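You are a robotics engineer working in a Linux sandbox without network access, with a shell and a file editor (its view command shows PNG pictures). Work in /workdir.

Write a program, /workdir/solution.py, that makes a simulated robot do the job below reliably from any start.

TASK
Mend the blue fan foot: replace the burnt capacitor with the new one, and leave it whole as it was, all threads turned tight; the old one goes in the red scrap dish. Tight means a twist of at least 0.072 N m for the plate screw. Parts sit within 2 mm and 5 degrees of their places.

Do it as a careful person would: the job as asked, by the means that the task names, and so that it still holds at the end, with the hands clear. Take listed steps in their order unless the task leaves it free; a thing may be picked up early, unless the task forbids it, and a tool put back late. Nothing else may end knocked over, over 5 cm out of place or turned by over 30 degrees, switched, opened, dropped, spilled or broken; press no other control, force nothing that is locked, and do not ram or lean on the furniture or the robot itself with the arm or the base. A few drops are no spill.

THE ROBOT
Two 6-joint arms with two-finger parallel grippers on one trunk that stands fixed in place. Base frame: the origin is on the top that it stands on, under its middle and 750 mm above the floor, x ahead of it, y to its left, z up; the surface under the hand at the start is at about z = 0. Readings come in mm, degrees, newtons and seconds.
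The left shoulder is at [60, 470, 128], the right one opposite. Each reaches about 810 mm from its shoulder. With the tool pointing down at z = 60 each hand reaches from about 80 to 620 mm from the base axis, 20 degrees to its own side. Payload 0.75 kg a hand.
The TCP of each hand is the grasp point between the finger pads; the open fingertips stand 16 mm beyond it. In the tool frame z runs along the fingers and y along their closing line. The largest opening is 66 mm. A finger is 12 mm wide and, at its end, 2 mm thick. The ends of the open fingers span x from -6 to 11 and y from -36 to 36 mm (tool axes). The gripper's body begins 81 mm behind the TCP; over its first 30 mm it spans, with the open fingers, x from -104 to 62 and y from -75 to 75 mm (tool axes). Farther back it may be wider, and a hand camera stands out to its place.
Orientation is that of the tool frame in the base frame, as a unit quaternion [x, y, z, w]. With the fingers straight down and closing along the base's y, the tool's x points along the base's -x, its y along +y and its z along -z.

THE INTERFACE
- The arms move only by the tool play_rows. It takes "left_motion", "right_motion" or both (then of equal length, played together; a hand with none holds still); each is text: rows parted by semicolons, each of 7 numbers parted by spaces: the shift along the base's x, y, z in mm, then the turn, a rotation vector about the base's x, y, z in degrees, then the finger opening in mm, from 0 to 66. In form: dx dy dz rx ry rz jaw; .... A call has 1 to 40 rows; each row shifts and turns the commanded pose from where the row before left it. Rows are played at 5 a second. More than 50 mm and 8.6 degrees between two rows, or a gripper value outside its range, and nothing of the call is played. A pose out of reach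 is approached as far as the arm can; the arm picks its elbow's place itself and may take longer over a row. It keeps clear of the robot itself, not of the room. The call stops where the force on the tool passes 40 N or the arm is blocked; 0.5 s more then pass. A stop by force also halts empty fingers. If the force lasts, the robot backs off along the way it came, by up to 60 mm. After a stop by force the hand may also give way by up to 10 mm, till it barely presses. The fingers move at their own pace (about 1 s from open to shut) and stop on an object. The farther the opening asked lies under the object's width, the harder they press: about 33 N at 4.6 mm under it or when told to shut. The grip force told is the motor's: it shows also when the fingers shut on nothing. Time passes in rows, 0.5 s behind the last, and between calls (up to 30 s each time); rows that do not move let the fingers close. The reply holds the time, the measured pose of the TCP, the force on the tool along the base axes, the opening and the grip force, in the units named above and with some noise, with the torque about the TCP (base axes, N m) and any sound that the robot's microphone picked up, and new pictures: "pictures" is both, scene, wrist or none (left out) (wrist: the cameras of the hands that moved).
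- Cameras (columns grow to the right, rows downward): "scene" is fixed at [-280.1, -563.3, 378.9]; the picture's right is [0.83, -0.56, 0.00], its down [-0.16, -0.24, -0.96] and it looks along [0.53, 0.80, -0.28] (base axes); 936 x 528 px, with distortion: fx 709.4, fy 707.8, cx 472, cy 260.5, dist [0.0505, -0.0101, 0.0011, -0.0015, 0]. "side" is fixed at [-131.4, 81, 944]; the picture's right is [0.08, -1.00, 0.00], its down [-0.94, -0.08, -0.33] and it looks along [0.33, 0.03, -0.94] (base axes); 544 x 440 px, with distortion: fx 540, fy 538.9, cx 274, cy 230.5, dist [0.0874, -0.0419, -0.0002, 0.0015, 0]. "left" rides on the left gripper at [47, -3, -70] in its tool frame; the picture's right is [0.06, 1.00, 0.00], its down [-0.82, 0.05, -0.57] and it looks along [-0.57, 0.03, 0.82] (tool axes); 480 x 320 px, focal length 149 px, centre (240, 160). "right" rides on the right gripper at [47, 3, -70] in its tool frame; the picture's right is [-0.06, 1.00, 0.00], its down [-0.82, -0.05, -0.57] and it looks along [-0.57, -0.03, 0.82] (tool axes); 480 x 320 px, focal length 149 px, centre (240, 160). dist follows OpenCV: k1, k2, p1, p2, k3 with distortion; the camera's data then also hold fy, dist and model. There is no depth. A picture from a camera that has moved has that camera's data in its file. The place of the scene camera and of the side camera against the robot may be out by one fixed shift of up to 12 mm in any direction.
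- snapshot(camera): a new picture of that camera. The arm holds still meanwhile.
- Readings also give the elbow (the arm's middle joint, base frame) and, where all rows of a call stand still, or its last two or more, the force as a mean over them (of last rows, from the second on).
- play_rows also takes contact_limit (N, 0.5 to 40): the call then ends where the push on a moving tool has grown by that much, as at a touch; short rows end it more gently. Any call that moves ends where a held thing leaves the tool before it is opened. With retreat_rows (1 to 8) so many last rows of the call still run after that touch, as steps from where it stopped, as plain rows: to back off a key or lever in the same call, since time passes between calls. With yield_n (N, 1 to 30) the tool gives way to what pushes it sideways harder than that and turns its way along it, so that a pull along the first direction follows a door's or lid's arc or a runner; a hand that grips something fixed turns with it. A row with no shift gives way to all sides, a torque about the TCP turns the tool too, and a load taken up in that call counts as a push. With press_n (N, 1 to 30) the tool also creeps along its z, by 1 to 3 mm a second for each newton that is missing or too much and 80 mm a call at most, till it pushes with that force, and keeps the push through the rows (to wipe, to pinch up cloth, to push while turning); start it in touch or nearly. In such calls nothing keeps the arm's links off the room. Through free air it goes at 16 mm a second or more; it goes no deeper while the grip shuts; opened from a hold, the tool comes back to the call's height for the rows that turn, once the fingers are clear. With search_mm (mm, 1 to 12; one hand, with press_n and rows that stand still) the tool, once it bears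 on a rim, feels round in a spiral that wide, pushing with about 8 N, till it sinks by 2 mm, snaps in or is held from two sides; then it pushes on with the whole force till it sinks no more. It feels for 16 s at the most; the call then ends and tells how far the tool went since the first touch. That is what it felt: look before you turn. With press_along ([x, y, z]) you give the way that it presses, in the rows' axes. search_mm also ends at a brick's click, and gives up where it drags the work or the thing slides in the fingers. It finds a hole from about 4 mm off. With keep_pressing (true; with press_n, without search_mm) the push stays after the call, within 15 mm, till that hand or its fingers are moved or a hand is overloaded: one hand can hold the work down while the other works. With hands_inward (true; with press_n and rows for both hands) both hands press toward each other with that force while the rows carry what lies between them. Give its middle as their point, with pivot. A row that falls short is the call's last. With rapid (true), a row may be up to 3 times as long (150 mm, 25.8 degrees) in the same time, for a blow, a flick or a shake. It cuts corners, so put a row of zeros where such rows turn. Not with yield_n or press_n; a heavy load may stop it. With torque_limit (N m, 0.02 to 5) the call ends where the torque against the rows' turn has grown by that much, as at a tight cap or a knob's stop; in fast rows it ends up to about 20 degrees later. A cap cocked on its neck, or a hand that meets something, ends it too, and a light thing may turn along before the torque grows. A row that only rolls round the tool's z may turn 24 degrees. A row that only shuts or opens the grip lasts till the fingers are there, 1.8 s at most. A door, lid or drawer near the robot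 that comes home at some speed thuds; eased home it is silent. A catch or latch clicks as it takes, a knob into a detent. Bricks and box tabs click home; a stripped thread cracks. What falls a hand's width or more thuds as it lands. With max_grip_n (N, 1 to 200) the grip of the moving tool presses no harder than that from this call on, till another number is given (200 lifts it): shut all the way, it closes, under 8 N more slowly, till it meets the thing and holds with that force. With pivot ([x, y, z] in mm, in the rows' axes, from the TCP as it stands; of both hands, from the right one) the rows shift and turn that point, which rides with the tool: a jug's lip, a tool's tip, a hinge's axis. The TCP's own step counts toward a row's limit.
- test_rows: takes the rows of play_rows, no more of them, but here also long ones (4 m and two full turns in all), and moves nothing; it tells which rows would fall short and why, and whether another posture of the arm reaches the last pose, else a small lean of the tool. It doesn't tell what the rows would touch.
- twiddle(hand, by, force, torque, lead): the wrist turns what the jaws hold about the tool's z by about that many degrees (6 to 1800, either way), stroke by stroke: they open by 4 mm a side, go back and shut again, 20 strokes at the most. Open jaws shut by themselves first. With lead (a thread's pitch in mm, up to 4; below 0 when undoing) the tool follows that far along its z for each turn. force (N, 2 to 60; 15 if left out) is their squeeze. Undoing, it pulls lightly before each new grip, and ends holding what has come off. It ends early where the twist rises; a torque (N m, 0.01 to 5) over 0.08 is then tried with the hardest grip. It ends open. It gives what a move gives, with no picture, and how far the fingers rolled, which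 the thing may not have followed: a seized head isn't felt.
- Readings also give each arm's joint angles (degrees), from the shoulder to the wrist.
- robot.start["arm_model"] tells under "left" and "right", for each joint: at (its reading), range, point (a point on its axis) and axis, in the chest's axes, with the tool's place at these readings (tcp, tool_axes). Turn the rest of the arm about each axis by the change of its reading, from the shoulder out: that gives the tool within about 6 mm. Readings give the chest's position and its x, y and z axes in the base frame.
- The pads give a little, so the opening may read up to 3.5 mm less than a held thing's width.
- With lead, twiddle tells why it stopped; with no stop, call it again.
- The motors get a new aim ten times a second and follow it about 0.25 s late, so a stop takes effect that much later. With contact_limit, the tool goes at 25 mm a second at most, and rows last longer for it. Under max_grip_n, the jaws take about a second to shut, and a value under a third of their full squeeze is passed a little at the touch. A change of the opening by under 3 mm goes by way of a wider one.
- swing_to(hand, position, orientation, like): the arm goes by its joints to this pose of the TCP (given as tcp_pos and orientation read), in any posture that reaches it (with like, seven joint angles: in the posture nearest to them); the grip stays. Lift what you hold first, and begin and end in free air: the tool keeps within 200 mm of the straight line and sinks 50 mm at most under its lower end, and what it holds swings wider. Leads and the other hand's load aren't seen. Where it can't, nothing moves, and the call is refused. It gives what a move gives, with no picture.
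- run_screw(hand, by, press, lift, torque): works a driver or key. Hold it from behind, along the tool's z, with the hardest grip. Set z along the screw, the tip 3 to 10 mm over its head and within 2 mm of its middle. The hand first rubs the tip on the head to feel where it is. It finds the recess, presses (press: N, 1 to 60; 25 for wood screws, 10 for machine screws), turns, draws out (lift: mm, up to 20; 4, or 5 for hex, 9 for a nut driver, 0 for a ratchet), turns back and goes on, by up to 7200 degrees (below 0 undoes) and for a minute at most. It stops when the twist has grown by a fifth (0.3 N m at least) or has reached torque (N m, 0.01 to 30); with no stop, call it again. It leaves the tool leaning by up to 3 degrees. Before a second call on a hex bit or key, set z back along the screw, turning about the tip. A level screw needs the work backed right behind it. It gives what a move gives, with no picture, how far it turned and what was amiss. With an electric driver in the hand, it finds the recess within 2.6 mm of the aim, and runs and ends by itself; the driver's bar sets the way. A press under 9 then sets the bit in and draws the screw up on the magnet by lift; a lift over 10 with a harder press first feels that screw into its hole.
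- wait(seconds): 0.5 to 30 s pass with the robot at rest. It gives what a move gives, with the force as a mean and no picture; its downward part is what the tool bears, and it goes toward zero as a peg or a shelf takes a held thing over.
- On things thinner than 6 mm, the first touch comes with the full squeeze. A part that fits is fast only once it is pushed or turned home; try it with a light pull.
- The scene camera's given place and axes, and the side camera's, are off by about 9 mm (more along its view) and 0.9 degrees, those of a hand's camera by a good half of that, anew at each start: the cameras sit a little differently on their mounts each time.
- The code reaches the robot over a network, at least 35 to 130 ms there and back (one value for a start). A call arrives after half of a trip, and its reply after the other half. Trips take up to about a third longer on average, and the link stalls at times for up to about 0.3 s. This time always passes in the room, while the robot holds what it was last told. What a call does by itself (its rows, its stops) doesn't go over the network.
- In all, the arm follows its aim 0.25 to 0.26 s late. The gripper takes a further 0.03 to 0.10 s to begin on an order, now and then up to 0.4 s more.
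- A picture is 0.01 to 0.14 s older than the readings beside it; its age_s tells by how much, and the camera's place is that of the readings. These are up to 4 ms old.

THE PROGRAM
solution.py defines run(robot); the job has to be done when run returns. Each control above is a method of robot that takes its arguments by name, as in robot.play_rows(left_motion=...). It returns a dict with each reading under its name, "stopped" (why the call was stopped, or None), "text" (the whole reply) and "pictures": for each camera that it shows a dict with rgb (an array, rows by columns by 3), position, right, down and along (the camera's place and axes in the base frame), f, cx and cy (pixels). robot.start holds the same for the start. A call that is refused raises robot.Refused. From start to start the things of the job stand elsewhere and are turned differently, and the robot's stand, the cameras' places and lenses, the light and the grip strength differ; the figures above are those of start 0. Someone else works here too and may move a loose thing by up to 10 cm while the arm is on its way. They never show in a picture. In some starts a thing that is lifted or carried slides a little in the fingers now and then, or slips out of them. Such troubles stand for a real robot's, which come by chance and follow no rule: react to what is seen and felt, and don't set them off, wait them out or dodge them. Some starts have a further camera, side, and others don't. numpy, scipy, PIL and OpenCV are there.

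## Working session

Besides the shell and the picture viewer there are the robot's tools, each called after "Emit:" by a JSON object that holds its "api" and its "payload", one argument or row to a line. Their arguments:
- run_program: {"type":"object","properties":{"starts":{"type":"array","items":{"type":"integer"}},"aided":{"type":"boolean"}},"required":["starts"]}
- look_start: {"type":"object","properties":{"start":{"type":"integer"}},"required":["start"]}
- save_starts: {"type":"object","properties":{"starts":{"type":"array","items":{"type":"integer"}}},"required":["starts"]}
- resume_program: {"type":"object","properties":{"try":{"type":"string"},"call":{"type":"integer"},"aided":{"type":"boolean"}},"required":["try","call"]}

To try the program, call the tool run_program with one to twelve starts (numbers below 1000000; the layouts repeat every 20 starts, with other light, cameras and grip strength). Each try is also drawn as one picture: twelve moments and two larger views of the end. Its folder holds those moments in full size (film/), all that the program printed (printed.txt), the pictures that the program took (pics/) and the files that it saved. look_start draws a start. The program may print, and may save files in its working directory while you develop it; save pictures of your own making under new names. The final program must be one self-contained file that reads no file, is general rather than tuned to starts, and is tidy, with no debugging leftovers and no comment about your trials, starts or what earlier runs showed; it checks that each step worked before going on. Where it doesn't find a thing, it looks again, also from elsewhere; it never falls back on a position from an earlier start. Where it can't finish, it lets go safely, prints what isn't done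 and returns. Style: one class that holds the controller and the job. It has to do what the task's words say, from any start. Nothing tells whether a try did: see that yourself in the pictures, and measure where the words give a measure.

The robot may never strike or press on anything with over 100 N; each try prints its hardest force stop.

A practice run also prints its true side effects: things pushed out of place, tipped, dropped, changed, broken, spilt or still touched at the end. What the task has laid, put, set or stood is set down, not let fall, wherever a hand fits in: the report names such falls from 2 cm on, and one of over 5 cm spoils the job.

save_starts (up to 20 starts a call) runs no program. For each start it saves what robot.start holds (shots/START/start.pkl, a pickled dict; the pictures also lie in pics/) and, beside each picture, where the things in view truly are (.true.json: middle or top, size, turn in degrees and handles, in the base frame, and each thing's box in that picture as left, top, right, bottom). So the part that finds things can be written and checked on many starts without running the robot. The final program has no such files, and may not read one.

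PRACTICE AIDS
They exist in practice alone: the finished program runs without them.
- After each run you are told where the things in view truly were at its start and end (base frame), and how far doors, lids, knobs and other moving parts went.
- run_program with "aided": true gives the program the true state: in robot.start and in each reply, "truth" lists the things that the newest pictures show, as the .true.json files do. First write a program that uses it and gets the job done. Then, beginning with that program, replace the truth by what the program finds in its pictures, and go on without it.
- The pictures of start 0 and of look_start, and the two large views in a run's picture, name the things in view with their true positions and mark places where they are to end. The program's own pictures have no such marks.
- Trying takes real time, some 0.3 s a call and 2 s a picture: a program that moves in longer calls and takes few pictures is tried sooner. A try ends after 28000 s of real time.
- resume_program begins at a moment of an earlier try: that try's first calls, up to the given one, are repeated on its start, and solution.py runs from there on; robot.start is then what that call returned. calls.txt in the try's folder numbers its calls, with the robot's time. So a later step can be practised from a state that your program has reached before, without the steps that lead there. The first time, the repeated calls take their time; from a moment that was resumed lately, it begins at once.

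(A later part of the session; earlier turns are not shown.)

```bash
cd /workdir && cat src/40_screws.py src/50_plate.py src/60_capacitor.py
```

```text
    # ------------------------------------------------------------------ the screws, by hand

    @staticmethod
    def roll_steps(arm, pivot, angle, count):
        """Steps that roll the hand about a pivot given in its own frame; above zero is the way that tightens."""
        poses = [arm.command @ pivot @ frame(turn=(0, 0, turn)) @ np.linalg.inv(pivot)
                 for turn in np.linspace(0, angle, count + 1)]
        return [gap(*pair) for pair in zip(poses[1:], poses)]

    def pinch_screw(self, arm, screw, yaw, rise):
        """Take hold of a screw's head that stands this far out."""
        for aside in PECKS[:4]:
            grip = upright(screw + aside + [0, 0, PLATE_Z + TIP + rise], yaw) @ frame((-VAR[0], 0, 0))
            if self.grasp(arm, grip, 26, HEAD_WIDTH):
                return
            self.unsettle()
            self.inspect(arm)
            rise = max(rise - 1.5, -1)
        raise RuntimeError("a screw's head can't be gripped")

    def spin_screws(self, arm, way, strokes):
        """Twirl the two screws on this arm's side, stroke by stroke; way is 1 to run them in and -1 to undo them."""
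        for screw in SCREWS[SCREWS[:, 1] * arm.side > 0]:
            self.unsettle()
            self.inspect(arm)
            for done in strokes[::2]:
                rise = np.clip(0.3 * (done if way < 0 else 10 - done), 0, 3) - 0.5
                if abs(arm.opening - HEAD_WIDTH) > 1.5:
                    self.set_jaw(arm, 26)
                    self.pinch_screw(arm, screw, -20 * arm.side + way * STROKE / 2, rise)
                lift = np.clip(PLATE_Z + TIP + rise - self.pose(arm)[2, 3], -0.8, 0.8)
                steps = self.roll_steps(arm, frame((VAR[1], 0, 0)), way * STROKE, 8)
                stroke = ([(step, 0) for step in steps] + [(STILL, 0), (STILL, 16)]
                          + [(-step, 16) for step in steps[::-1]] + [(np.r_[0, 0, lift / 2, 0, 0, 0], 16), (STILL, 0)])
                self.play(arm, 2 * stroke, rapid=True)
            self.set_jaw(arm, 22)
            self.move(arm, raised(self.pose(arm), 30), learn=False)

    # ------------------------------------------------------------------ the plate

    def feel_plate(self, arm):
        """The height, by the joints alone, at which the fingertips meet the plate beside its rib."""
        grip = SEAT @ RIB_GRIP
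        self.travel(arm, raised(grip, 20), 34)
        self.move(arm, raised(grip, 7), 10)
        push = self.touch_down(arm, raised(grip, -9)[:3, 3], 3)
        level = self.forward(arm, arm.joints)[0][2, 3]
        self.release(arm, push, 34)
        dbg('#%d' % self.robot.n, 'level', level, self.plate_level, self.true('bottom'))
        return level

    def lift_plate(self, arm, pose):
        """Take the plate by its rib and raise it till its screws hang free."""
        require(self.grasp(arm, pose @ RIB_GRIP, 34, RIB_WIDTH), "the plate's rib can't be gripped")
        arm.load = np.linalg.inv(RIB_GRIP)
        self.steer(arm, raised(self.held(arm), 18)[:3, 3], 3)
        self.set_jaw(arm, 0)

    def plate_is_free(self, arm):
        """Move the lifted plate aside and see whether the foot's rim stays behind."""
        self.carry(arm, frame((-30, 0, 20)) @ SEAT, 10)
        view = self.picture(arm)
        rim = project(view, view.camera, filled((68, 0, RIM_Z), (87, 40, RIM_Z), 2))
        dbg('#%d' % self.robot.n, 'rim', np.average(sample(view.blue, rim)))
        return sample(view.blue, rim).mean() > 0.15

    def take_plate_off(self):
        """Rest the plate across a corner of the tray, where its screws can hang down."""
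        arm = self.use(self.left)
        self.find_dish(arm)
        for heaviest in (4.0, 6.0, 12.0):
            self.unsettle()
            self.inspect(self.use(arm))
            self.lift_plate(arm, SEAT)
            dbg('weight', arm.force, self.true('blue fan'))
            if -arm.force[2] < heaviest and self.plate_is_free(arm):
                break
            self.release(arm, self.lower(arm, SEAT), 22)
            self.spin_screws(arm, -1, range(8, 14))
            self.spin_screws(self.use(self.right), -1, range(8, 14))
        else:
            raise RuntimeError("the plate doesn't come free")
        self.plate = frame((-97 * np.sign(self.dish[0, 3]), 232, 16))
        self.carry(arm, raised(self.plate, 55))
        self.see_load(arm, PLATE, WIDE)
        self.release(arm, self.lower(arm, self.plate), 22)

    def put_plate_back(self):
        arm = self.use(self.left)
        self.unsettle()
        self.inspect(arm)
        self.travel(arm, frame((0, 20, 70)) @ self.plate @ RIB_GRIP, 66)
        view = self.picture(arm)
        self.plate, agreed = fit_body(view, view.colour, self.plate, PLATE[:2], (5, 5, 3, 2, 2, 3), WIDE)
        dbg('rest plate %.2f' % agreed, gap(self.plate, np.eye(4)))
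        self.lift_plate(arm, self.plate)
        self.move(arm, raised(self.pose(arm), 42), 15)
        for aside in PECKS:
            self.see_load(arm, PLATE, WIDE)
            self.carry(arm, raised(SEAT, 22))
            self.see_load(arm, PLATE, WIDE)
            self.release(arm, self.lower(arm, frame(aside) @ SEAT), 22)
            self.plate = None
            if self.feel_plate(arm) < self.plate_level + 1.2:
                return
            self.unsettle()
            self.inspect(arm)
            self.lift_plate(arm, raised(SEAT, 2))
        raise RuntimeError("the plate doesn't go into its seat")

    # ------------------------------------------------------------------ the capacitors

    def see_capacitor(self, view, near, reach):
        """The best place within reach for the new capacitor, whose top is an even, cool grey; and its score."""
        red, green, blue = cv2.split(np.log(view.colour + 10))
        cool = blue - 0.3 * red - 0.9 * green
        grey = view.free * (abs(blue - red - 0.1) < 0.14) * (abs(green - red - 0.02) < 0.07) * (green < 4.62)
        grey *= 1 - cover(view, FOOT)
        if self.plate is not None:
            grey *= 1 - cover(view, place(self.plate, PLATE[0]))
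        if self.holder is not None:
            grey *= 1 - cover(view, np.vstack([circle(19, self.holder + [0, 0, z]) for z in (25, 130)]))
        layers, best = cv2.merge([cool, cool ** 2, grey]), (None, 0.0)
        for yaw in range(0, 180, 9):
            places = place(frame((*near[:2], CAPACITOR[2]), (0, 0, yaw)), grid(reach + 25, 1.5))
            places[..., 2] += MAT_Z * (2 * abs(places[..., :2]) < TRAY).all(2)
            plan = top_view(view, layers, places)
            mean, square, share = cv2.split(cv2.blur(plan, (7, 23)))
            ends, flanks = cv2.blur(plan[..., 0], (9, 3)), cv2.blur(plan[..., 0], (3, 23))
            sides = mean - np.array([np.roll(ends, 14, 0), np.roll(ends, -14, 0),
                                     np.roll(flanks, 7, 1), np.roll(flanks, -7, 1)])
            score = (sides.min(0) + sides.mean(0)) / (2 * np.sqrt(abs(square - mean ** 2)) + 0.03)
            score *= (share > 0.85) & (sides.min(0) > 0.01) & (abs(places[..., 0] - 50) < 170)
            score *= np.linalg.norm(places[..., :2] - near[:2], axis=2) < reach
            _, peak, _, (j, i) = cv2.minMaxLoc(score)
            if peak > best[1]:
                best = frame(places[i, j] - [0, 0, CAPACITOR[2] / 2], (0, 0, yaw)), peak
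        return best

    def plan_grip(self, pose, goals, arms):
        """The arm, grip, width and goal that move a capacitor from its pose to one of the goals with most room."""
        def room(arm, tool, jaw):
            postures = [self.joints_for(arm, raised(tool, height)) for height in (0, 70)]
            if any(joints is None or joints[2] < 25 or abs(joints[5]) > 168 for joints in postures):
                return -np.inf
            return min(self.clearance(arm, postures[0], jaw), self.clearance(arm, postures[1], 66), 12,
                       postures[1][2] / 4)
        best = 0, None
        for tilt, turn in product((0, -15, 15, -30, 30, -45, 45), (0, 180, 90, 270)):
            grip = frame((0, 0, 3), (0, 0, turn)) @ frame(turn=(0, 180 + tilt, 0)) @ frame((-PAD_X, 0, 2 - TIP))
            width, merit = (CAPACITOR[0], 7 - abs(tilt) / 12) if turn % 180 else (CAPACITOR[1], 10 - abs(tilt) / 12)
            for arm, goal in product(arms, goals):
                if merit + 12 > best[0]:
                    least = min(room(arm, pose @ grip, width + 15), room(arm, goal @ grip, width + 11))
                    if least > 1 and merit + least > best[0]:
                        best = merit + least, (arm, grip, width, goal)
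        require(best[1], "no hand gets at the capacitor")
        return best[1]

    def find_dish(self, arm):
        for x, y in ((0, 150), (30, 215), (90, 90), (-40, 90), (60, 280)):
            self.travel(arm, upright((x, y, 250), -90), arm.jaw if arm.load is not None else 66)
            view = self.picture(arm)
            for pose, *sizes in patches(view, view.red > 0.06, 24):
                if np.abs(np.subtract(sizes, DISH)).max() < 15:
                    self.dish = pose
                    return
        raise RuntimeError("the red dish isn't found")

    def pull_old_capacitor(self):
        """Pull the burnt capacitor with the left hand while the right one holds the foot down."""
        arm, helper = self.use(self.left), self.right
        self.unsettle()
        self.inspect(arm)
        grip = frame((0, 0, 38.5), (-30, 0, 0)) @ upright((0, 0, 0), -90) @ frame((-PAD_X, 0, -10))
        self.move(arm, frame((0, 200, 120)) @ grip, jaw=34)
        self.inspect(helper)
        wall = frame((-77.5, -45, 42), (25, 0, 0)) @ upright((0, 0, 0), 90) @ frame((-PAD_X, 0, 0))
        self.move(helper, raised(wall, 43), jaw=30)
        self.move(helper, raised(wall, 5), 10, learn=False)
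        self.set_jaw(helper, 0)
        require(helper.opening > 2, "the foot can't be held down")
        require(self.grasp(arm, grip, 34, CAPACITOR[1]), "the burnt capacitor can't be gripped")
        arm.load = np.linalg.inv(grip) @ SOCKET
        self.move(arm, raised(self.pose(arm), 24), 3, learn=False)
        self.carry(arm, raised(SOCKET, 50), 15)
        require(arm.opening > 10, "the burnt capacitor slipped out of the hand")
        self.set_jaw(helper, 30)
        self.move(helper, raised(wall, 60), learn=False)
        self.park(helper)

    def scrap_old_capacitor(self):
        arm = self.left
        for _ in range(3):
            goal = frame(np.r_[self.dish[:2, 3], DISH_Z + CAPACITOR[2] / 2] - SOCKET[:3, 3]) @ SOCKET
            self.carry(arm, raised(goal, 57))
            view = self.picture(arm)
            floor = project(view, view.camera, circle(24, np.r_[goal[:2, 3], DISH_Z]))
            visible = sample(view.free * (1 - cover(view, place(self.held(arm), 1.2 * BLOCK[0]))), floor) > 0.5
            dbg('#%d' % self.robot.n, 'dish', visible.sum(), np.mean(sample(view.red, floor[visible]) > 0.04))
            if np.mean(sample(view.red, floor[visible]) > 0.04) > 0.8:
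                self.release(arm, self.lower(arm, goal), 28)
                return
            self.find_dish(arm)
        raise RuntimeError("the red dish doesn't stay in one place")

    def spot_capacitor(self, arm, near, reach, least):
        """Take a picture and fit the new capacitor's top near a place; None if it isn't there."""
        view = self.picture(arm)
        pose, score = self.see_capacitor(view, near, reach)
        dbg('#%d' % self.robot.n, 'spot %.1f' % score, pose is not None and gap(pose, np.eye(4)))
        if score < least:
            return None
        pose, agreed = fit_body(view, view.colour, pose, BLOCK[1:], (2, 2, 0.5, 0.1, 0.1, 5), (2.5, 1.5, 1.5))
        dbg('     fit %.2f' % agreed, gap(pose, np.eye(4)), self.true('new cap'))
        return pose if agreed > 0.5 else None

    def pick_capacitor(self, goals):
        """Search the table for the new capacitor and pick it up; gives the arm and the goal that suits its grip."""
        for scout, x, y in 2 * ((self.left, 40, 130), (self.left, 110, 30), (self.right, 10, -150),
                                (self.right, 100, -60), (self.right, -20, -240), (self.left, 60, 230)):
            self.travel(self.use(scout), upright((x, y, 255 if abs(y) > 100 else 170), -90 * scout.side), 66)
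            pose = self.spot_capacitor(scout, (x, y), 150, 1.7)
            if pose is None:
                continue
            arm, grip, width, goal = self.plan_grip(pose, goals, (self.left, self.right))
            dbg('plan', arm.name, width, Rotation.from_matrix((grip @ frame(turn=(0, 180, 0)))[:3, :3]).as_euler('ZYX', degrees=True))
            for height in (70, 35):
                self.travel(self.use(arm), raised(pose @ grip, height), 66)
                seen = self.spot_capacitor(arm, pose[:3, 3], 25, 2.2)
                if seen is not None:
                    pose = min((seen, seen @ frame(turn=(0, 0, 180))), key=lambda p: abs(gap(p, pose)[5]))
            if seen is not None and self.grasp(arm, pose @ grip, width + 15, width):
                arm.load = np.linalg.inv(grip)
                self.move(arm, raised(self.pose(arm), 70), 15)
                return arm, goal
        raise RuntimeError("the new capacitor isn't found")

    def fit_new_capacitor(self):
        arm, goal = self.pick_capacitor([SOCKET, SOCKET @ frame(turn=(0, 0, 180))])
        self.sounds = ""
        for aside in PECKS:
            self.travel(arm, raised(goal, 55) @ np.linalg.inv(arm.load))
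            self.unsettle()
            self.inspect(arm)
            self.see_load(arm, BLOCK, NARROW)
            self.travel(arm, raised(goal, 50) @ np.linalg.inv(arm.load))
            self.look(arm)
            self.carry(arm, raised(goal, 25), 15)
            self.steer(arm, goal[:3, 3] + aside + [0, 0, 13])
            dbg('above', self.held(arm)[:3, 3], self.true('new cap', 'blue fan'))
            push = self.touch_down(arm, goal[:3, 3] + aside - [0, 0, 5], 5)
            while self.held(arm)[2, 3] < goal[2, 3] + 5 and push < (12 if "snap" in self.sounds else 25):
                self.press(arm, 7)
                push += 7
            dbg('peck', push, self.held(arm)[:3, 3], self.true('new cap', 'blue fan'))
            if "snap" in self.sounds:
                self.release(arm, push, arm.opening + 12)
                return
            self.press(arm, -push)
            self.carry(arm, raised(goal, 25), 10, learn=False)
        raise RuntimeError("the new capacitor doesn't snap into its socket")
```

```bash
cd /workdir && cat src/70_driver.py src/80_job.py src/90_tail.py e.py mk.sh ed.py; cat lib.py 2>/dev/null || cat tmp/lib.py
```

```text
    # ------------------------------------------------------------------ the screwdriver

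    def see_cap(self, arm, near, within):
        """The middle of the screwdriver's red cap, if it shows near this place."""
        view = self.picture(arm)
        for pose, length, width in patches(view, view.red > 0.06, CAP_Z):
            if 25 < width <= length < 45 and np.linalg.norm(pose[:2, 3] - near[:2]) < within:
                return pose[:3, 3]
        return None

    def find_driver(self, arm):
        """Find the screwdriver that stands on the right half of the tray, and end above it."""
        for x, y in ((0, -170), (40, -220), (-40, -140)):
            self.travel(arm, upright((x, y, PARK_Z), 90), 66)
            cap = self.see_cap(arm, (0, -220), 125)
            if cap is not None:
                self.move(arm, upright((*cap[:2], OVERHEAD_Z), DRIVER_YAW))
                cap = self.see_cap(arm, cap, 8)
            if cap is not None:
                self.holder = np.r_[cap[:2], HOLDER_Z]
                return
        raise RuntimeError("the screwdriver isn't found")

    def take_driver(self, arm):
        self.find_driver(arm)
        grip = upright((*self.holder[:2], HANDLE_Z), DRIVER_YAW)
        self.move(arm, raised(grip, 10), 20)
        self.steer(arm, grip[:3, 3], 3)
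        self.set_jaw(arm, 0)
        require(20 < arm.opening < 38, "the screwdriver's handle was missed")
        length = self.pose(arm)[2, 3] - DRIVER_TIP_Z
        self.move(arm, raised(self.pose(arm), 98), 8)
        self.measure_tip(arm, length)

    def measure_tip(self, arm, length):
        """Find the driver's black tip in the hand, against the pale mat."""
        self.move(arm, upright((15, -200, 240), DRIVER_YAW))
        view = self.picture(arm)
        around = np.mgrid[-6:6:0.1, -6:6:0.1].reshape(2, -1).T + project(view, arm.mount, (0, 0, length))
        bar = ndimage.gaussian_filter(np.log(view.light + 10), (0.9, 1.3), order=(2, 0))
        pixel = around[np.argmax(ndimage.map_coordinates(bar, around.T[::-1]))]
        ray = arm.mount[:3, :3] @ np.r_[(pixel - view.centre) / view.f, 1]
        arm.load = frame(arm.mount[:3, 3] + ray * (length - 6 - arm.mount[2, 3]) / ray[2] + [-1.2, 0, 6])
        return view

    def return_driver(self, arm):
        """Stand the screwdriver in its holder again."""
        for aside in PECKS:
            view = self.measure_tip(arm, arm.load[2, 3])
            self.holder, score = find_ring(view, self.holder, 14, 4, 10)
            dbg(self.holder, score, arm.load[:3,3])
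            mouth = frame(self.holder + aside) @ upright((0, 0, 0), DRIVER_YAW)
            self.carry(arm, raised(mouth, 14))
            self.steer(arm, raised(mouth, 3)[:3, 3])
            if not self.touch_down(arm, raised(mouth, -7)[:3, 3], 6):
                break
            self.carry(arm, raised(mouth, 14))
        else:
            raise RuntimeError("the screwdriver doesn't go into its holder")
        home = raised(mouth, DRIVER_TIP_Z - HOLDER_Z)
        self.carry(arm, raised(home, 4), 6, learn=False)
        self.touch_down(arm, raised(home, -2)[:3, 3])
        self.set_jaw(arm, 66)
        arm.load = None
        self.move(arm, self.overhead(arm, self.pose(arm)), 20)

    def tighten(self, arm, screw):
        """Set the driver into a screw and turn till the twist is well over what is asked."""
        for aside in PECKS:
            head = upright(screw + aside + [0, 0, PLATE_Z + HEAD_HEIGHT], 115)
            self.travel(arm, raised(head, 22) @ np.linalg.inv(arm.load))
            self.unsettle(0.6, 0.3)
            self.look(arm)
            self.carry(arm, raised(head, 14))
            self.steer(arm, raised(head, 3)[:3, 3])
            push = self.touch_down(arm, raised(head, -8)[:3, 3], 3)
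            self.press(arm, 8)
            j = arm.joints[5]; p0 = self.held(arm)[:3, 3] - screw
            free = self.play(arm, [(step, 0) for step in self.roll_steps(arm, arm.load, 180, 30)], torque_limit=TWIST)
            astray = np.linalg.norm(self.held(arm)[:2, 3] - screw[:2])
            dbg('#%d' % self.robot.n, 'tighten', screw[:2], p0, self.held(arm)[:3, 3] - screw, not free, '%.0f' % (arm.joints[5] - j))
            if free:
                self.press(arm, -8 - push)
            self.move(arm, raised(self.pose(arm), 28), learn=False)
            self.swing(arm, arm.joints)
            if not free and astray < 4.5:
                return
        raise RuntimeError("a screw doesn't get tight")
    # ------------------------------------------------------------------ the job

    def get_ready(self):
        for arm in (self.left, self.right):
            self.swing(arm, arm.joints)
        self.calibrate(self.use(self.left), (175, 35))
        self.tray_shift = self.slide_tray(self.left, WORK_Y + self.left.offsets[7])

    def undo_screws(self):
        self.plate_level = self.feel_plate(self.left)
        self.spin_screws(self.left, -1, range(16))
        self.calibrate(self.use(self.right), -self.left.offsets[6:8] - [0, 15])
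        self.find_driver(self.right)
        self.spin_screws(self.right, -1, range(16))

    def run_screws_in(self):
        for arm in (self.left, self.right):
            self.spin_screws(self.use(arm), 1, range(14))

    def tighten_screws(self):
        self.take_driver(self.right)
        for screw in SCREWS[[2, 1, 0, 3]]:
            self.tighten(self.right, screw)
        self.return_driver(self.right)

    def tidy_up(self):
        self.slide_tray(self.use(self.left), -self.tray_shift)
        self.park(self.left)

    def run(self):
        pass

def run(robot):
    FanFootRepair(robot).run()
STEPS='get_ready undo_screws take_plate_off pull_old_capacitor scrap_old_capacitor fit_new_capacitor put_plate_back run_screws_in tighten_screws tidy_up'.split()
S=int(os.getcwd().split('start')[-1]) if 'start' in os.getcwd() else 0
VAR=(3.0,3.0) if S<220 else (2.5,1.5)
def main(d):
    d.stage=getattr(d,'stage',0)
    while d.stage<len(STEPS):
        try: getattr(d,STEPS[d.stage])()
        except Exception:
            dbg('FAIL',' < '.join('%s:%d'%(f.name,f.lineno) for f in traceback.extract_tb(__import__('sys').exc_info()[2])[::-1]),traceback.format_exc().split('\n')[-2]); d.snap('scene'); d.snap('left'); d.snap('right','plate','capac','blue fan','driver'); return
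        d.stage+=1; d.snap('scene'); dbg('#%d'%d.robot.n,'DONE',STEPS[d.stage-1],d.reply['t'],d.true('plate','capac','blue fan')); d.save()
#!/bin/bash
# mk.sh [experiment file]: build solution.py
cd /workdir
cat src/*.py > core.py
if [ -n "$1" ]; then cat core.py devwrap.py $1 > solution.py; else cp core.py solution.py; fi
python3 -m py_compile solution.py; date
def sub(f,a,b,n=1):
    p='/workdir/src/'+f; s=open(p).read(); assert s.count(a)>=1,(f,a); s=s.replace(a,b) if n==0 else s.replace(a,b,n); open(p,'w').write(s)
def cut(f,a,b,new=''):
    p='/workdir/src/'+f; s=open(p).read(); i=s.index(a); j=s.index(b,i) if b else len(s); open(p,'w').write(s[:i]+new+s[j:])
import pickle,sys,numpy as np,glob,os
sys.path.insert(0,'/workdir')
from core import *
np.set_printoptions(precision=2, suppress=True, linewidth=220, floatmode='fixed')
class Fake:
    def __init__(s,start): s.start=start
    def snapshot(s,camera): return s.rep
def views(run,hand=None,sel=None):
    """yield (n, job, arm, view, rec) for each hand picture of a run"""
    L=pickle.load(open(f'/workdir/runs/{run}/log.pkl','rb'))
    F=Fake(L[0]); j=FanFootRepair(F)
    for r in L[1:]:
        for nm in ('left','right'):
            if nm in r.get('pictures',{}) and hand in (None,nm) and 'state' in r and (sel is None or r['n'] in sel):
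                j.__dict__.update(pickle.loads(r['state'])); F.rep=r; a=getattr(j,nm)
                v=j.picture(a); v.rgb=r['pictures'][nm]['rgb']
                yield r['n'],j,a,v,r
def crop(v,c,w,h,sc,pts=(),txt='',img=None):
    x0,y0=int(c[0])-w//2,int(c[1])-h//2
    im=v.rgb[...,::-1] if img is None else np.clip(img,0,255).astype(np.uint8)
    if im.ndim==2: im=np.dstack([im]*3)
    im=cv2.copyMakeBorder(im,300,300,300,300,0)[y0+300:y0+300+h,x0+300:x0+300+w]
    im=cv2.resize(im,None,fx=sc,fy=sc,interpolation=cv2.INTER_CUBIC)
    for k,P in enumerate(pts):
        for p in np.reshape(P,(-1,2)):
            cv2.circle(im,tuple(np.int32(np.clip(((p-[x0,y0])+.5)*sc*16,-1e6,1e6))),18,[(0,255,0),(0,0,255),(255,255,0),(255,0,255)][k%4],-1,cv2.LINE_AA,4)
    cv2.putText(im,str(txt),(2,12),0,.42,(0,255,255))
    return im
def sheet(ims,cols,out='/workdir/tmp/m.png'):
    ims=list(ims)
    while len(ims)%cols: ims.append(0*ims[0])
    cv2.imwrite(out,np.vstack([np.hstack(ims[i:i+cols]) for i in range(0,len(ims),cols)]))

def plan(v,cam,c,half,res,z,img=None):
    """top view: image right = -y, up = +x"""
    x,y=np.mgrid[half:-half:-res,half:-half:-res]
    px=project(v,cam,np.stack([x+c[0],y+c[1],np.full(x.shape,float(z))],-1)).astype(np.float32)
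    im=np.ascontiguousarray(v.rgb[...,::-1]) if img is None else np.clip(img,0,255).astype(np.uint8)
    im=cv2.remap(im,px[...,0],px[...,1],cv2.INTER_CUBIC)
    return im if im.ndim==3 else np.dstack([im]*3)
def mark(im,c,half,res,pts,col=(0,255,0)):
    for p in np.reshape(pts,(-1,np.shape(pts)[-1])):
        cv2.circle(im,(int((half-(p[1]-c[1]))/res*16),int((half-(p[0]-c[0]))/res*16)),14,col,-1,cv2.LINE_AA,4)
    return im
def circ(c,r,n=24):
    a=np.arange(n)*2*np.pi/n
    return np.array(c,float)+r*np.c_[np.cos(a),np.sin(a),0*a][:,:len(c)]
def state(run,n):
    L=pickle.load(open(f'/workdir/runs/{run}/log.pkl','rb'))
    return SimpleNamespace(**pickle.loads([r for r in L if r.get('n')==n][0]['state']))
def trace(run,hand,n0,n1):
    L=pickle.load(open(f'/workdir/runs/{run}/log.pkl','rb')); j=FanFootRepair(Fake(L[0]))
    for r in L[1:]:
        if n0<=r['n']<=n1 and 't' in r and 'state' in r:
            yield r,j,pickle.loads(r['state'])[hand]
def sil(v,P,parts): return project(v,v.camera,place(P,silhouette(v,P,parts)[0]))
def pr(P): return np.r_[P[:3,3],Rotation.from_matrix(P[:3,:3]).as_euler('xyz',degrees=True)]
def tr(r,*n): return ' | '.join('%s %d %d %d y%d t%d'%(t['name'][:7],*t['centre'],t.get('yaw') or 0,t.get('tilt') or 0) for t in r.get('truth',[]) if any(k in t['name'] for k in n) and 'centre' in t)
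```

```bash
cd /workdir && cat devwrap.py; cat tmp/a.py; cat tmp/seat.py; cat tmp/held.py; nproc; free -g
```

```text
# ---- development wrapper
import pickle, copy, time, os, traceback
def dbg(*a):
    with open('dbg.txt','a') as f: print(*a,file=f)
np.set_printoptions(precision=2, suppress=True, linewidth=200, floatmode='fixed')
class Proxy:
    def __init__(s, robot):
        s.r=robot; s.start=robot.start; s.Refused=robot.Refused; s.log=[robot.start]; s.job=None; s.n=0; s.truth=robot.start.get('truth',[])
    def __getattr__(s, name):
        f=getattr(s.r,name)
        def call(**k):
            if s.job is not None: s.log[-1]['state']=s.job.state()
            rep=f(**k); s.n+=1
            rec=dict(rep); rec['call']=(name,k); rec['n']=s.n; s.log.append(rec)
            if rep.get('truth'): s.truth=rep['truth']
            ex=[l for l in rep['text'].split('\n') if not l.startswith(('left_','right_','chest','t:','left joints','right joints','taken','stops so far'))]
            if ex: dbg('  !',s.n,name,ex)
            return rep
        return call
class Dev(FanFootRepair):
    def __init__(s, robot, resume=None):
        p=Proxy(robot); super().__init__(p); p.job=s
        if resume:
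            for name,n in resume:
                L=pickle.load(open(f'/workdir/runs/{name}/log.pkl','rb')); r=[r for r in L if r.get('n')==n][0]
                if abs([q['t'] for q in L if 't' in q and q.get('n',0)<=n][-1]-robot.start['t'])<3: break
            old=pickle.loads(r['state'])
            for k in ('left','right'): getattr(s,k).__dict__.update(old.pop(k).__dict__)
            s.__dict__.update(old); p.n=n; p.log[0]['n']=n
            if r is not L[-1]:
                prev=pickle.loads([q for q in L if q.get('n')==n-1][0]['state'])
                for k in ('left','right'): getattr(s,k).command=prev[k].command; getattr(s,k).jaw=prev[k].jaw
    def state(s): return pickle.dumps({k:v for k,v in s.__dict__.items() if k not in('robot','reply')})
    def save(s):
        s.robot.log[-1]['state']=s.state(); pickle.dump(s.robot.log,open('log.pkl','wb'))
    def show(s,arm,tag=''):
        P=s.pose(arm)
        dbg('#%d'%s.robot.n,tag,'t',s.reply['t'],P[:3,3],Rotation.from_matrix((P@frame(turn=(0,180,0)))[:3,:3]).as_euler('zxy',degrees=True),'F',arm.force,'Mz',arm.moment[2],'o',arm.opening)
    def true(s,*n): return ' | '.join('%s %d %d %d y%d t%d'%(t['name'][:7],*t['centre'],t.get('yaw') or 0,t.get('tilt') or 0) for t in s.robot.truth if any(k in t['name'] for k in n) and 'centre' in t)
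    def snap(s,a,*n): s.robot.snapshot(camera=a if isinstance(a,str) else a.name); n and dbg('   ',s.true(*n))
    def look(s,arm,*a,**k):
        v=super().look(arm,*a,**k); dbg('#%d'%s.robot.n,'look',arm.name,'%.2f'%v.agreed,v.surprise); return v
    def move(s,arm,goal,*a,**k):
        r=super().move(arm,goal,*a,**k)
        with open('moves.txt','a') as f: print('#%d'%s.robot.n,arm.name,goal[:3,3],gap(s.pose(arm),goal),arm.lead[:3],arm.force,file=f)
        return r
def run(robot):
    d=Dev(robot,globals().get('RESUME'))
    try: main(d)
    finally: d.save()
from lib import *
D=pickle.load(open('tmp/scr.pkl','rb')); R=[]; ims=[]
SCREW=[np.vstack([circle(r,(0,0,z)) for z in ends]) for r,ends in ((3.9,(-1.5,1.5)),(2,(-1.5,-12)))]
def see_screw(view,hole):
    places=grid(17,0.5)+hole+[0,0,55]
    plan=np.log(top_view(view,view.colour,places)+20)
    warm=plan[...,0]-plan[...,2]
    metal=np.clip((warm-np.median(warm))/0.12,0,1)+np.clip(np.hypot(*np.gradient(plan[...,1]))/0.06-0.3,0,1)*G
    poses=[frame(hole+[0,0,z]) for z in (54,58)]+[frame(hole,(0,0,yaw))@frame((8.3,0,55),(0,62,0)) for yaw in range(0,360,10)]
    best=-1,None
    for pose in poses:
        shape=np.zeros(metal.shape,np.float32)
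        for part in SCREW:
            cells=(back_project(view,view.camera,project(view,view.camera,place(pose,part)),55)-places[0,0])[:,1::-1]*2
            cv2.fillConvexPoly(shape,cv2.convexHull(np.int32(cells.round())),1)
        _,score,_,(j,i)=cv2.minMaxLoc(cv2.matchTemplate(metal,cv2.blur(shape,(3,3))[5:-5,5:-5],cv2.TM_CCOEFF_NORMED))
        if pose[2,2]>0.9: up=max(score,best[0])
        if score>best[0]: best=score,frame(((i-5)/2,(j-5)/2,0))@pose
    return (*best,up)
G=0.5
for run,n,v,c,t in D:
    sc,P,up=see_screw(v,c)
    if t>30 or P[2,2]<.9:
        print('%s/%d t%d %.2f %.2f;'%(run[3:],n,t,sc,up),end=' ')
        im=plan(v,v.camera,c,16,0.2,55,v.colour[...,::-1]*1.3); mark(im,c,16,.2,back_project(v,v.camera,sil(v,P,SCREW),55)[::2]); cv2.putText(im,'%d t%d'%(n,t),(2,12),0,.42,(0,255,255)); ims.append(im)
    else: R.append(sc)
print(np.percentile(R,[0,5,50])); sheet(ims[:40],10)
from lib import *
for run in sys.argv[1:]:
    L=pickle.load(open(f'runs/{run}/log.pkl','rb')); j=FanFootRepair(Fake(L[0])); ref=[]; off=False; k=0; E=[]
    def scr(r):
        S=np.array([t['centre'] for t in r['truth'] if t['name'].startswith('plate s')],float); return S
    for r in L[1:]:
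        if 't' not in r or 'state' not in r: continue
        st=pickle.loads(r['state']); a=st['left']; S=scr(r)
        if not off:
            if st['plate'] is not None: off=True
            elif len(S)==4 and a.load is not None and S[:,2].max()<54: ref=S
            continue
        if a.load is None or len(S)!=4 or not len(ref) or abs(S-ref)[:,:2].max()>9: continue
        H=j.held(a)
        if 55<H[2,3]<68:
            d=(S-ref)[:,:2]; c=ref[:,:2]-ref[:,:2].mean(0); yaw=np.degrees(np.sum(c[:,0]*d[:,1]-c[:,1]*d[:,0])/np.sum(c*c))
            t=np.linalg.lstsq(np.c_[c[:,1],-c[:,0],np.ones(4)],S[:,2],rcond=None)[0]
            if H[2,3]>59: E.append(np.r_[pr(H),d.mean(0),t[2]+4.3,np.degrees(t[:2]),yaw])
            T=[int(t['tilt']) for t in r['truth'] if t['name'].startswith('plate s')]
        if H[2,3]<55: break
    if E: m=np.mean(E,0); print(run,'est',m[:6],'true',m[6:],T)
from lib import *
D=[]
for run in sorted(os.path.basename(p) for p in glob.glob('runs/03[3-9]_*')):
    for n,j,a,v,r in views(run,'left'):
        if a.load is not None and abs(a.opening-13.7)<0.8 and any(t['name'].startswith('bottom') and np.linalg.norm(np.array(t['centre'])-r0)<45 for r0 in [j.forward(a,a.joints)[0][:3,3]] for t in r['truth']):
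            D.append((run[:3]+run[9:],n,v,j.pose(a),a.load.copy(),a.mount.copy(),r['truth']))
pickle.dump(D,open('tmp/held.pkl','wb')); print(len(D))
2
               total        used        free      shared  buff/cache   available
Mem:               3           0           2           0           1           3
Swap:              0           0           0
```

```bash
cd /workdir && cat runs/034_start218/dbg.txt | cut -c1-260; grep -n "left the tool" -r runs/034_start208/calls.txt runs/034_start208/moves.txt | cut -c1-400 | head
```

```text
#11 look left 0.94 [ 0.79  0.10  0.22  0.03  0.10 -0.06]
#13 look left 0.92 [ 0.59 -0.55  0.11  0.10  0.33 -0.10]
#15 look left 0.91 [-0.96  0.84  0.46  0.15 -0.38  0.01]
#17 look left 0.97 [-0.07  0.35 -0.07  0.00 -0.11  0.04]
#19 look left 0.97 [ 0.03  0.09  0.34 -0.03 -0.07  0.04]
#36 look left 0.98 [-0.25 -0.61 -0.10 -0.03 -0.00 -0.25]
#37 DONE get_ready 55.4 bottom  187 -34 55 y-90 t0 | new cap 139 -145 21 y-143 t0 | plate s 131 21 47 y-90 t0 | plate s 241 21 47 y-90 t0 | plate s 132 -89 47 y-90 t0 | plate s 242 -89 47 y-90 t0 | blue fa 187 -34 30 y-90 t0
#50 level 65.38899642692317 None bottom  187 -34 55 y-90 t0
#52 look left 0.99 [ 0.07 -0.02  0.18 -0.06 -0.10 -0.01]
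#77 look left 0.97 [-0.15  0.10 -0.19  0.03  0.01  0.30]
#106 look right 0.95 [-0.57 -0.06  0.08 -0.05 -0.21  0.07]
#108 look right 0.91 [ 0.37  0.45 -0.07  0.22  0.22  0.18]
#110 look right 0.94 [-0.82  0.30  0.67 -0.21 -0.44 -0.10]
#112 look right 0.94 [-0.13 -0.75  0.09 -0.00 -0.17 -0.00]
#118 look right 0.95 [-0.31  0.10 -0.08  0.03 -0.16 -0.01]
#141 look right 0.94 [-0.11  3.02  0.03  0.06 -0.24 -0.07]
#143 look right 0.92 [-0.98  0.23 -0.32 -0.03 -0.12 -0.06]
#165 DONE undo_screws 512.1 bottom  186 -37 55 y-91 t0 | new cap 138 -147 21 y-143 t0 | plate s 132 19 52 y7 t0 | plate s 241 18 52 y32 t0 | plate s 131 -91 52 y-22 t0 | plate s 241 -91 52 y121 t0 | blue fa 186 -36 30 y-90 t0
#171 look left 0.98 [ 0.41  1.95  0.29  0.04 -0.02  0.18]
weight [-0.60  3.60 -3.10] blue fa 185 -37 30 y-90 t0
#191 rim 0.45902336
#193 load 0.82 [-1.20  0.21  1.15 -0.83  1.21 -0.04]
#208 DONE take_plate_off 573.6 bottom  285 196 20 y-90 t0 | new cap 138 -147 21 y-143 t0 | plate s 229 250 12 y8 t0 | plate s 339 250 12 y32 t0 | plate s 229 141 15 y-35 t0 | plate s 340 141 12 y121 t0 | burnt c 186 -37 32 y-90 t0 | blue fa 186 -37 30 y-90 t0
#210 look left 0.98 [ 0.26  0.45  0.29  0.04  0.01 -0.58]
#215 look right 0.98 [ 0.47  0.67  0.04 -0.10 -0.03 -0.39]
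  ! 228 play_rows ['heard: pop']
#234 DONE pull_old_capacitor 621.9 bottom  285 195 20 y-90 t0 | new cap 138 -147 21 y-143 t0 | plate s 230 250 12 y8 t0 | plate s 229 141 15 y-35 t0 | plate s 340 141 12 y121 t0 | burnt c 186 -36 79 y-89 t1 | blue fa 186 -36 30 y-89 t0
#236 dish 21 1.0
#251 DONE scrap_old_capacitor 644.1 bottom  285 195 20 y-90 t0 | new cap 139 -147 21 y-143 t0 | plate s 230 250 12 y8 t0 | plate s 339 250 12 y32 t0 | plate s 229 141 15 y-35 t0 | plate s 340 141 12 y121 t0 | burnt c 144 107 25 y-89 t0 | blue fa 186 -37 30 y-8
#253 spot 0.0 False
#255 spot 0.0 False
#259 spot 2.7 [ -45.23 -112.26   20.50    0.00    0.00   36.00]
     fit 0.72 [ -47.79 -110.72   20.50   -0.00   -0.00   36.13] new cap 139 -147 21 y-143 t0
plan right 15.0 [  0.00 -30.00   0.00]
#261 spot 4.8 [ -49.89 -110.39   20.50    0.00    0.00   36.00]
     fit 0.76 [ -48.09 -110.31   19.96    0.00    0.00   36.25] new cap 139 -147 21 y-143 t0
#263 spot 4.1 [ -49.30 -111.19   20.50    0.00    0.00   36.00]
     fit 0.89 [ -47.72 -109.08   19.30    0.01    0.01   38.03] new cap 139 -147 21 y-143 t0
#276 look right 0.99 [ 0.89  0.11 -0.18 -0.27  0.19 -0.69]
#277 load 0.99 [-1.12 -0.14  0.68  0.57  1.58  0.68]
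#279 look right 0.87 [ 0.52  0.40 -0.07 -0.06  0.02  0.14]
above [ 0.68 -0.07 44.63] new cap 187 -40 46 y-89 t2 | blue fa 186 -37 30 y-89 t0
  ! 298 play_rows ['heard: snap']
peck 14.3 [ 0.03  2.01 30.44] new cap 186 -38 32 y-89 t3 | blue fa 186 -37 30 y-89 t0
#303 DONE fit_new_capacitor 725.2 bottom  285 195 20 y-90 t0 | new cap 186 -37 32 y-89 t0 | plate s 229 250 12 y8 t0 | plate s 339 249 12 y32 t0 | plate s 229 140 15 y-35 t0 | plate s 340 140 12 y121 t0 | burnt c 144 106 25 y-89 t0 | blue fa 186 -37 30 y-89 t0
#307 look left 0.99 [ 0.50  0.63  0.32  0.00  0.09 -0.31]
rest plate 0.95 [100.62 231.78  15.91   0.24  -0.04  -0.58]
#330 load 0.77 [-0.12  0.22  0.13  0.30  0.05  0.17]
#332 load 0.76 [-0.09  0.05 -0.04 -0.04  0.11 -0.32]
#357 level 65.39489265169172 65.38899642692317 bottom  186 -36 55 y-89 t0
#358 DONE put_plate_back 803.1 bottom  186 -36 55 y-89 t0 | new cap 186 -37 32 y-89 t0 | plate s 130 17 52 y8 t0 | plate s 240 19 52 y32 t0 | plate s 132 -93 52 y-35 t0 | burnt c 144 106 25 y-89 t0 | blue fa 186 -37 30 y-89 t0
#360 look left 0.98 [ 0.27 -0.42 -0.34 -0.10  0.11 -0.06]
#382 look left 0.99 [-1.13 -2.24 -0.27 -0.00 -0.05  0.84]
#384 look left 0.98 [-0.28 -0.14 -0.08 -0.03 -0.07  0.01]
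#410 look right 0.93 [ 1.01 -4.73 -0.09  0.11 -0.12  1.13]
#412 look right 0.91 [-0.07  0.09  0.20  0.12 -0.06 -0.03]
#434 look right 0.93 [-0.10  0.97 -0.11  0.18 -0.04  1.38]
#455 DONE run_screws_in 1180.6 bottom  185 -35 55 y-90 t0 | new cap 185 -34 32 y-90 t0 | plate s 131 21 47 y-19 t0 | plate s 241 21 47 y10 t0 | plate s 130 -89 47 y-61 t0 | plate s 240 -89 47 y100 t0 | burnt c 144 110 25 y-89 t0 | blue fa 185 -34 30 y-90 t0
#470 look right 0.73 [-0.32  1.40 -1.69 -0.38  0.48 -1.31]
  ! 484 play_rows ['stopped in row 13 (right hand): the torque grew by the amount asked; the commanded pose is now the measured one']
#484 tighten [ 55.00 -55.00] [ 0.17  0.56 51.52] [-0.28 -1.91 50.38] True 69
#488 look right 0.92 [ 0.22 -0.60  0.02  0.44  0.00 -0.29]
  ! 501 play_rows ['stopped in row 3 (right hand): the torque grew by the amount asked; the commanded pose is now the measured one']
#501 tighten [-55.00  55.00] [ 0.66 -1.12 51.57] [ 0.74 -1.32 51.26] True 7
#505 look right 0.96 [-0.79  0.94 -0.51 -0.35 -0.25 -0.19]
  ! 518 play_rows ['stopped in row 14 (right hand): the torque grew by the amount asked; the commanded pose is now the measured one']
#518 tighten [55.00 55.00] [ 0.54 -0.90 50.85] [-0.81 -1.45 50.52] True 71
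#522 look right 0.72 [ 0.63  0.01  0.04 -0.13  0.01  0.03]
  ! 537 play_rows ['stopped in row 10 (right hand): the torque grew by the amount asked; the commanded pose is now the measured one']
#537 tighten [-55.00 -55.00] [ 1.17 -0.41 51.31] [ 0.12 -0.69 50.63] True 50
[  75.09 -204.35   83.00] 0.6173220276832581 [ -3.05  -1.19 137.74]
#580 DONE tighten_screws 1357.3 bottom  183 -35 54 y-90 t0 | new cap 184 -35 32 y-90 t0 | plate s 129 21 47 y-27 t0 | plate s 239 20 47 y-4 t0 | plate s 128 -89 47 y-72 t0 | plate s 238 -90 47 y89 t0 | burnt c 143 109 25 y-90 t0 | blue fa 184 -35 30 y-91 t0
#584 look left 1.00 [ 2.89 -0.20  0.06 -0.05 -0.04  0.46]
#586 look left 0.98 [-0.07  0.27  0.16  0.02 -0.05 -0.05]
#601 look left 0.98 [-0.25  0.22 -0.07 -0.01 -0.08  0.09]
#604 DONE tidy_up 1395.7 bottom  181 -21 54 y-90 t0 | new cap 182 -20 32 y-90 t0 | plate s 127 36 47 y-27 t0 | plate s 237 34 47 y-4 t0 | plate s 126 -74 47 y-72 t0 | plate s 236 -75 47 y89 t0 | burnt c 142 121 25 y-90 t0 | blue fa 182 -20 30 y-91 t0
```

```bash
cd /workdir && for s in 208 213 215 222 239; do echo == $s; grep -B3 -A1 "left the tool" runs/034_start$s/dbg.txt | cut -c1-330 | head -6; done; cat tmp/strokes.py; ./py tmp/strokes.py 034 | cut -c1-220 | head -70
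```

```text
== 208
#177 look left 0.88 [ 0.14 -0.09  0.35  0.06  0.05 -0.70]
weight [-1.50  5.30 -4.80] blue fa 186 -36 31 y-88 t1
#211 look left 0.89 [-0.01  0.15 -0.02 -0.02 -0.08  0.08]
  ! 226 play_rows ['stopped in row 8 (left hand): the held thing left the tool; the commanded pose is now the measured one']
FAIL require:43 < play:380 < spin_screws:817 < take_plate_off:861 < main:1224 RuntimeError: the left arm was stopped: stopped in row 8 (left hand): the held thing left the tool; the commanded pose is now the measured one
    bottom  187 -35 55 y-90 t0 | new cap 187 -235 21 y71 t0 | plate s 131 19 52 y12 t0 | plate s 241 20 52 y7 t0 | plate s 132 -91 52 y-53 t0 | plate s 242 -90 52 y114 t0 | blue fa 187 -36 30 y-90 t0 | cross s 259 -240 112 y162 t88
== 213
#118 look right 0.91 [ 0.15  0.03  0.29  0.06  0.02 -0.04]
#124 look right 0.93 [ 0.29 -0.03  0.06  0.03 -0.00 -0.08]
#146 look right 0.91 [ 0.12  0.06 -0.10  0.01 -0.04  1.94]
  ! 164 play_rows ['stopped in row 27 (right hand): the held thing left the tool; the commanded pose is now the measured one']
FAIL require:43 < play:380 < spin_screws:817 < undo_screws:1146 < main:1224 RuntimeError: the right arm was stopped: stopped in row 27 (right hand): the held thing left the tool; the commanded pose is now the measured one
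    bottom  188 -33 55 y-89 t0 | new cap 144 95 21 y-57 t0 | plate s 131 20 52 y-12 t0 | plate s 241 22 52 y-22 t0 | plate s 133 -89 52 y-24 t2 | plate s 243 -87 52 y-4 t0 | blue fa 187 -33 30 y-89 t0 | cross s 261 -238 112 y164 t88
== 215
#116 look right 0.98 [-0.12 -0.09 -0.11  0.02  0.02  0.03]
#122 look right 0.98 [ 0.35 -0.05 -0.03 -0.06 -0.01 -0.02]
#145 look right 0.99 [-0.93  1.73  0.01 -0.02 -0.02  0.80]
  ! 180 play_rows ['stopped in row 4 (right hand): the held thing left the tool; the commanded pose is now the measured one']
FAIL require:43 < play:380 < spin_screws:817 < undo_screws:1146 < main:1224 RuntimeError: the right arm was stopped: stopped in row 4 (right hand): the held thing left the tool; the commanded pose is now the measured one
    bottom  186 -36 55 y-91 t0 | new cap 242 -159 21 y-43 t0 | plate s 132 19 52 y-156 t0 | plate s 242 17 52 y-68 t0 | plate s 130 -91 48 y-147 t0 | plate s 240 -93 52 y62 t0 | blue fa 186 -37 30 y-91 t0 | cross s 258 -242 112 y163 t88
== 222
#357 look left 0.97 [-0.04 -0.11 -0.23 -0.04  0.08  0.04]
#380 look left 0.98 [-1.07 -4.05 -0.08 -0.08 -0.13  1.18]
#382 look left 0.97 [-0.15 -0.36  0.01  0.02 -0.00  0.01]
  ! 400 play_rows ['stopped in row 28 (left hand): the held thing left the tool; the commanded pose is now the measured one']
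FAIL require:43 < play:380 < spin_screws:817 < run_screws_in:1150 < main:1224 RuntimeError: the left arm was stopped: stopped in row 28 (left hand): the held thing left the tool; the commanded pose is now the measured one
    bottom  186 -38 55 y-89 t0 | new cap 187 -37 32 y92 t0 | plate s 131 17 47 y-66 t0 | plate s 241 18 47 y12 t0 | plate s 132 -93 52 y-54 t0 | plate s 242 -92 52 y-6 t0 | burnt c 121 106 25 y-88 t0 | blue fa 187 -37 30 y-89 t0 | cross s 259 -240 112 y171 t88
== 239
#350 look left 0.96 [-0.19  0.02 -0.17  0.01 -0.13  0.30]
#373 look left 0.99 [-0.94 -3.03 -0.12 -0.06 -0.08  0.42]
#375 look left 0.96 [-0.42 -0.16  0.05 -0.01 -0.16 -0.01]
  ! 394 play_rows ['stopped in row 8 (left hand): the held thing left the tool; the commanded pose is now the measured one']
FAIL require:43 < play:380 < spin_screws:817 < run_screws_in:1150 < main:1224 RuntimeError: the left arm was stopped: stopped in row 8 (left hand): the held thing left the tool; the commanded pose is now the measured one
    bottom  185 -34 55 y-89 t0 | new cap 185 -33 32 y-89 t0 | plate s 130 21 47 y-4 t0 | plate s 240 23 47 y-6 t0 | plate s 131 -89 52 y-53 t0 | plate s 241 -87 52 y17 t0 | burnt c 253 155 25 y-89 t0 | blue fa 185 -33 30 y-89 t0 | cross s 259 -236 112 y176 t87
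from lib import *
import sys
for run in sorted(glob.glob('runs/%s_*'%sys.argv[1])):
    L=pickle.load(open(f'{run}/log.pkl','rb')); out=[]; prev=None; last=None
    for r in L[1:]:
        if 't' not in r or 'state' not in r: continue
        S=[t for t in r.get('truth',[]) if t['name'].startswith('plate s')]
        k=r['call'][1]
        for h in('left','right'):
            if len(k.get(h+'_motion','').split(';'))>=36 and prev and 'torque_limit' not in k:
                p=np.array(r[h+'_tcp_pos'])[:2]
                f=lambda S:min(S,key=lambda t:np.linalg.norm(np.array(t['centre'][:2])-p))
                a,b=f(prev[0]),f(S)
                if last is None or np.linalg.norm(last-p)>30: out.append('\n   '+h[0])
                last=p; out.append('%d/%d'%((b['yaw']-a['yaw'])%360,b['centre'][2])+('' if abs(r[h+'_opening']-7.9)<1 else '(o%.1f)'%r[h+'_opening'])); dt=r['t']-prev[1]
        prev=S,r['t']
    print(run,'%.1f'%dt,*out)
runs/034_start200 9.6 
   l 358/48 2/49 19/49 12/50 17/51 15/52 14/52 17/52 
   l 16/48 15/49 16/49 15/50 17/51 17/52 35/52 33/52 
   r 301/48 269/48 281/49 307/50 2/50 16/51 7/52 14/52 
   r 11/48 13/49 13/49 9/50 15/51 13/52 11/52 3/52
runs/034_start201 9.5 
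   l 6/48 7/49 16/49 15/50 12/51 10/52 15/52 15/52 
   l 1/48 15/49 15/49 14/50 15/51 16/52 1/52 13/52 
   r 359/48 6/49 3/49 12/50 12/51 15/52 18/52 7/52 
   r 4/48 7/49 10/49 11/50 12/51 13/52 14/52 27/52
runs/034_start208 2.1 
   l 11/48 15/49 14/49 15/50 14/51 9/52 12/52 14/52 
   l 9/48 14/49 11/49 14/50 10/51 17/52 12/52 10/52 
   r 9/48 8/49 14/49 10/50 2/51 9/52 14/52 136/52 
   r 341/48 359/49 6/49 7/50 13/51 0/52 12/52 16/52 
   l 0/52 0/52 357/52(o0.0)
runs/034_start213 6.3 
   l 353/48 7/49 6/49 16/50 13/51 16/52 8/52 9/52 
   l 350/48 350/49 7/49 13/50 9/51 10/52 30/52 29/52 
   r 4/48 0/49 5/49 13/50 12/51 17/52 12/52 21/52 
   r 11/48 12/49 13/49 11/50 15/51 333/52 30/52(o0.0)
runs/034_start215 1.4 
   l 318/48 328/48 14/49 20/50 16/51 16/52 17/52 17/52 
   l 304/48 301/48 333/49 357/50 6/51 18/52 27/52 28/52 
   r 306/48 353/48 314/49 7/50 356/51 8/52 255/52 3/52 
   r 296/48(o0.0) 32/48(o0.0) 23/48 317/48(o0.0)
runs/034_start218 9.5 
   l 15/48 16/49 15/49 15/50 15/51 14/52 13/52 17/52 
   l 13/48 16/49 13/49 15/50 12/51 11/52 8/52 9/52 
   r 303/48 286/48 298/49 280/50 348/50 353/51 338/52 165/52 
   r 9/48 11/49 13/49 11/50 15/51 13/52 14/52 342/52 
   l 353/51 27/50 10/49 358/49 355/48 352/47 323/47 
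   l 352/51 351/50 348/49 348/48 348/48 36/47 351/47 
   r 359/51 348/50 346/49 346/49 354/48 31/47 354/47 
   r 4/51 351/50 346/49 349/49 350/48 20/47 356/47
runs/034_start222 6.4 
   l 12/48 17/49 16/49 11/50 13/51 25/52 15/52 14/52 
   l 319/48 8/49 8/49 12/50 15/51 18/52 13/52 14/52 
   r 3/48 7/49 10/49 13/50 10/51 16/52 10/52 12/52 
   r 359/48 0/49 0/49 2/50 10/51 15/52 11/52 14/52 
   l 28/51 31/50 357/50 359/49 352/48 346/47 304/47 
   l 348/51 356/50 350/49 348/49 348/48 31/47 355/47(o0.0)
runs/034_start223 9.4 
   l 177/47 168/48 166/48(o0.0) 325/49 326/50 340/50 9/51 24/52 
   l 14/48 11/49 14/49 13/50 14/51 12/52 22/52 11/52 
   r 350/48 343/48 1/49 1/50 9/51 11/52 9/52 16/52 
   r 7/48 2/49 358/49 13/50 16/51 8/52 16/52 18/52
runs/034_start225 9.4 
   l 263/48(o0.0) 266/48(o0.0) 238/49 344/49(o0.0) 350/49 13/50 12/51 14/52 
   l 354/48 2/49 13/49 15/50 18/51 16/52 17/53 18/52 
   r 349/48 355/49 16/49 14/50 12/51 9/52 6/52 7/52 
   r 10/48 9/49 12/49 11/50 11/51 7/52 7/52 4/52
runs/034_start229 9.4 
   l 14/48 14/49 16/49 16/50 16/51 14/52 6/52 7/52 
   l 329/48 331/48 326/49 355/50 6/51 17/52 12/52 27/53 
   r 17/48 12/49 13/49 15/50 11/51 12/52 17/52 19/52 
   r 351/48 352/49 356/49 11/50 15/51 10/52 15/52 21/52 
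   l 86/51 54/50 63/50 356/49 12/48 7/47 121/47
runs/034_start234 9.4 
   l 7/48 19/49 17/49 17/50 18/51 12/52 19/52 14/53 
   l 18/48 15/49 15/50 11/50 16/51 12/52 29/52 26/52 
   r 11/48 11/49 12/49 14/50 10/51 15/52 16/52 8/52 
   r 5/48 5/49 3/49 15/50 11/51 11/52 8/52 7/52 
   l 346/51 347/50 347/49 345/48 347/48 51/47 353/47 
   l 3/51 10/50 345/49 352/49 352/48 8/47 350/47 
   r 347/51 345/50 345/49 347/49 346/48 55/47 358/47 
   r 340/51 345/50 345/49 345/48 347/48 63/47 354/47
runs/034_start239 2.2 
   l 352/48 8/49 14/49 16/50 16/51 17/52 16/52 11/52 
   l 0/48 13/49 15/49 14/50 12/51 21/53 14/52 16/52 
```

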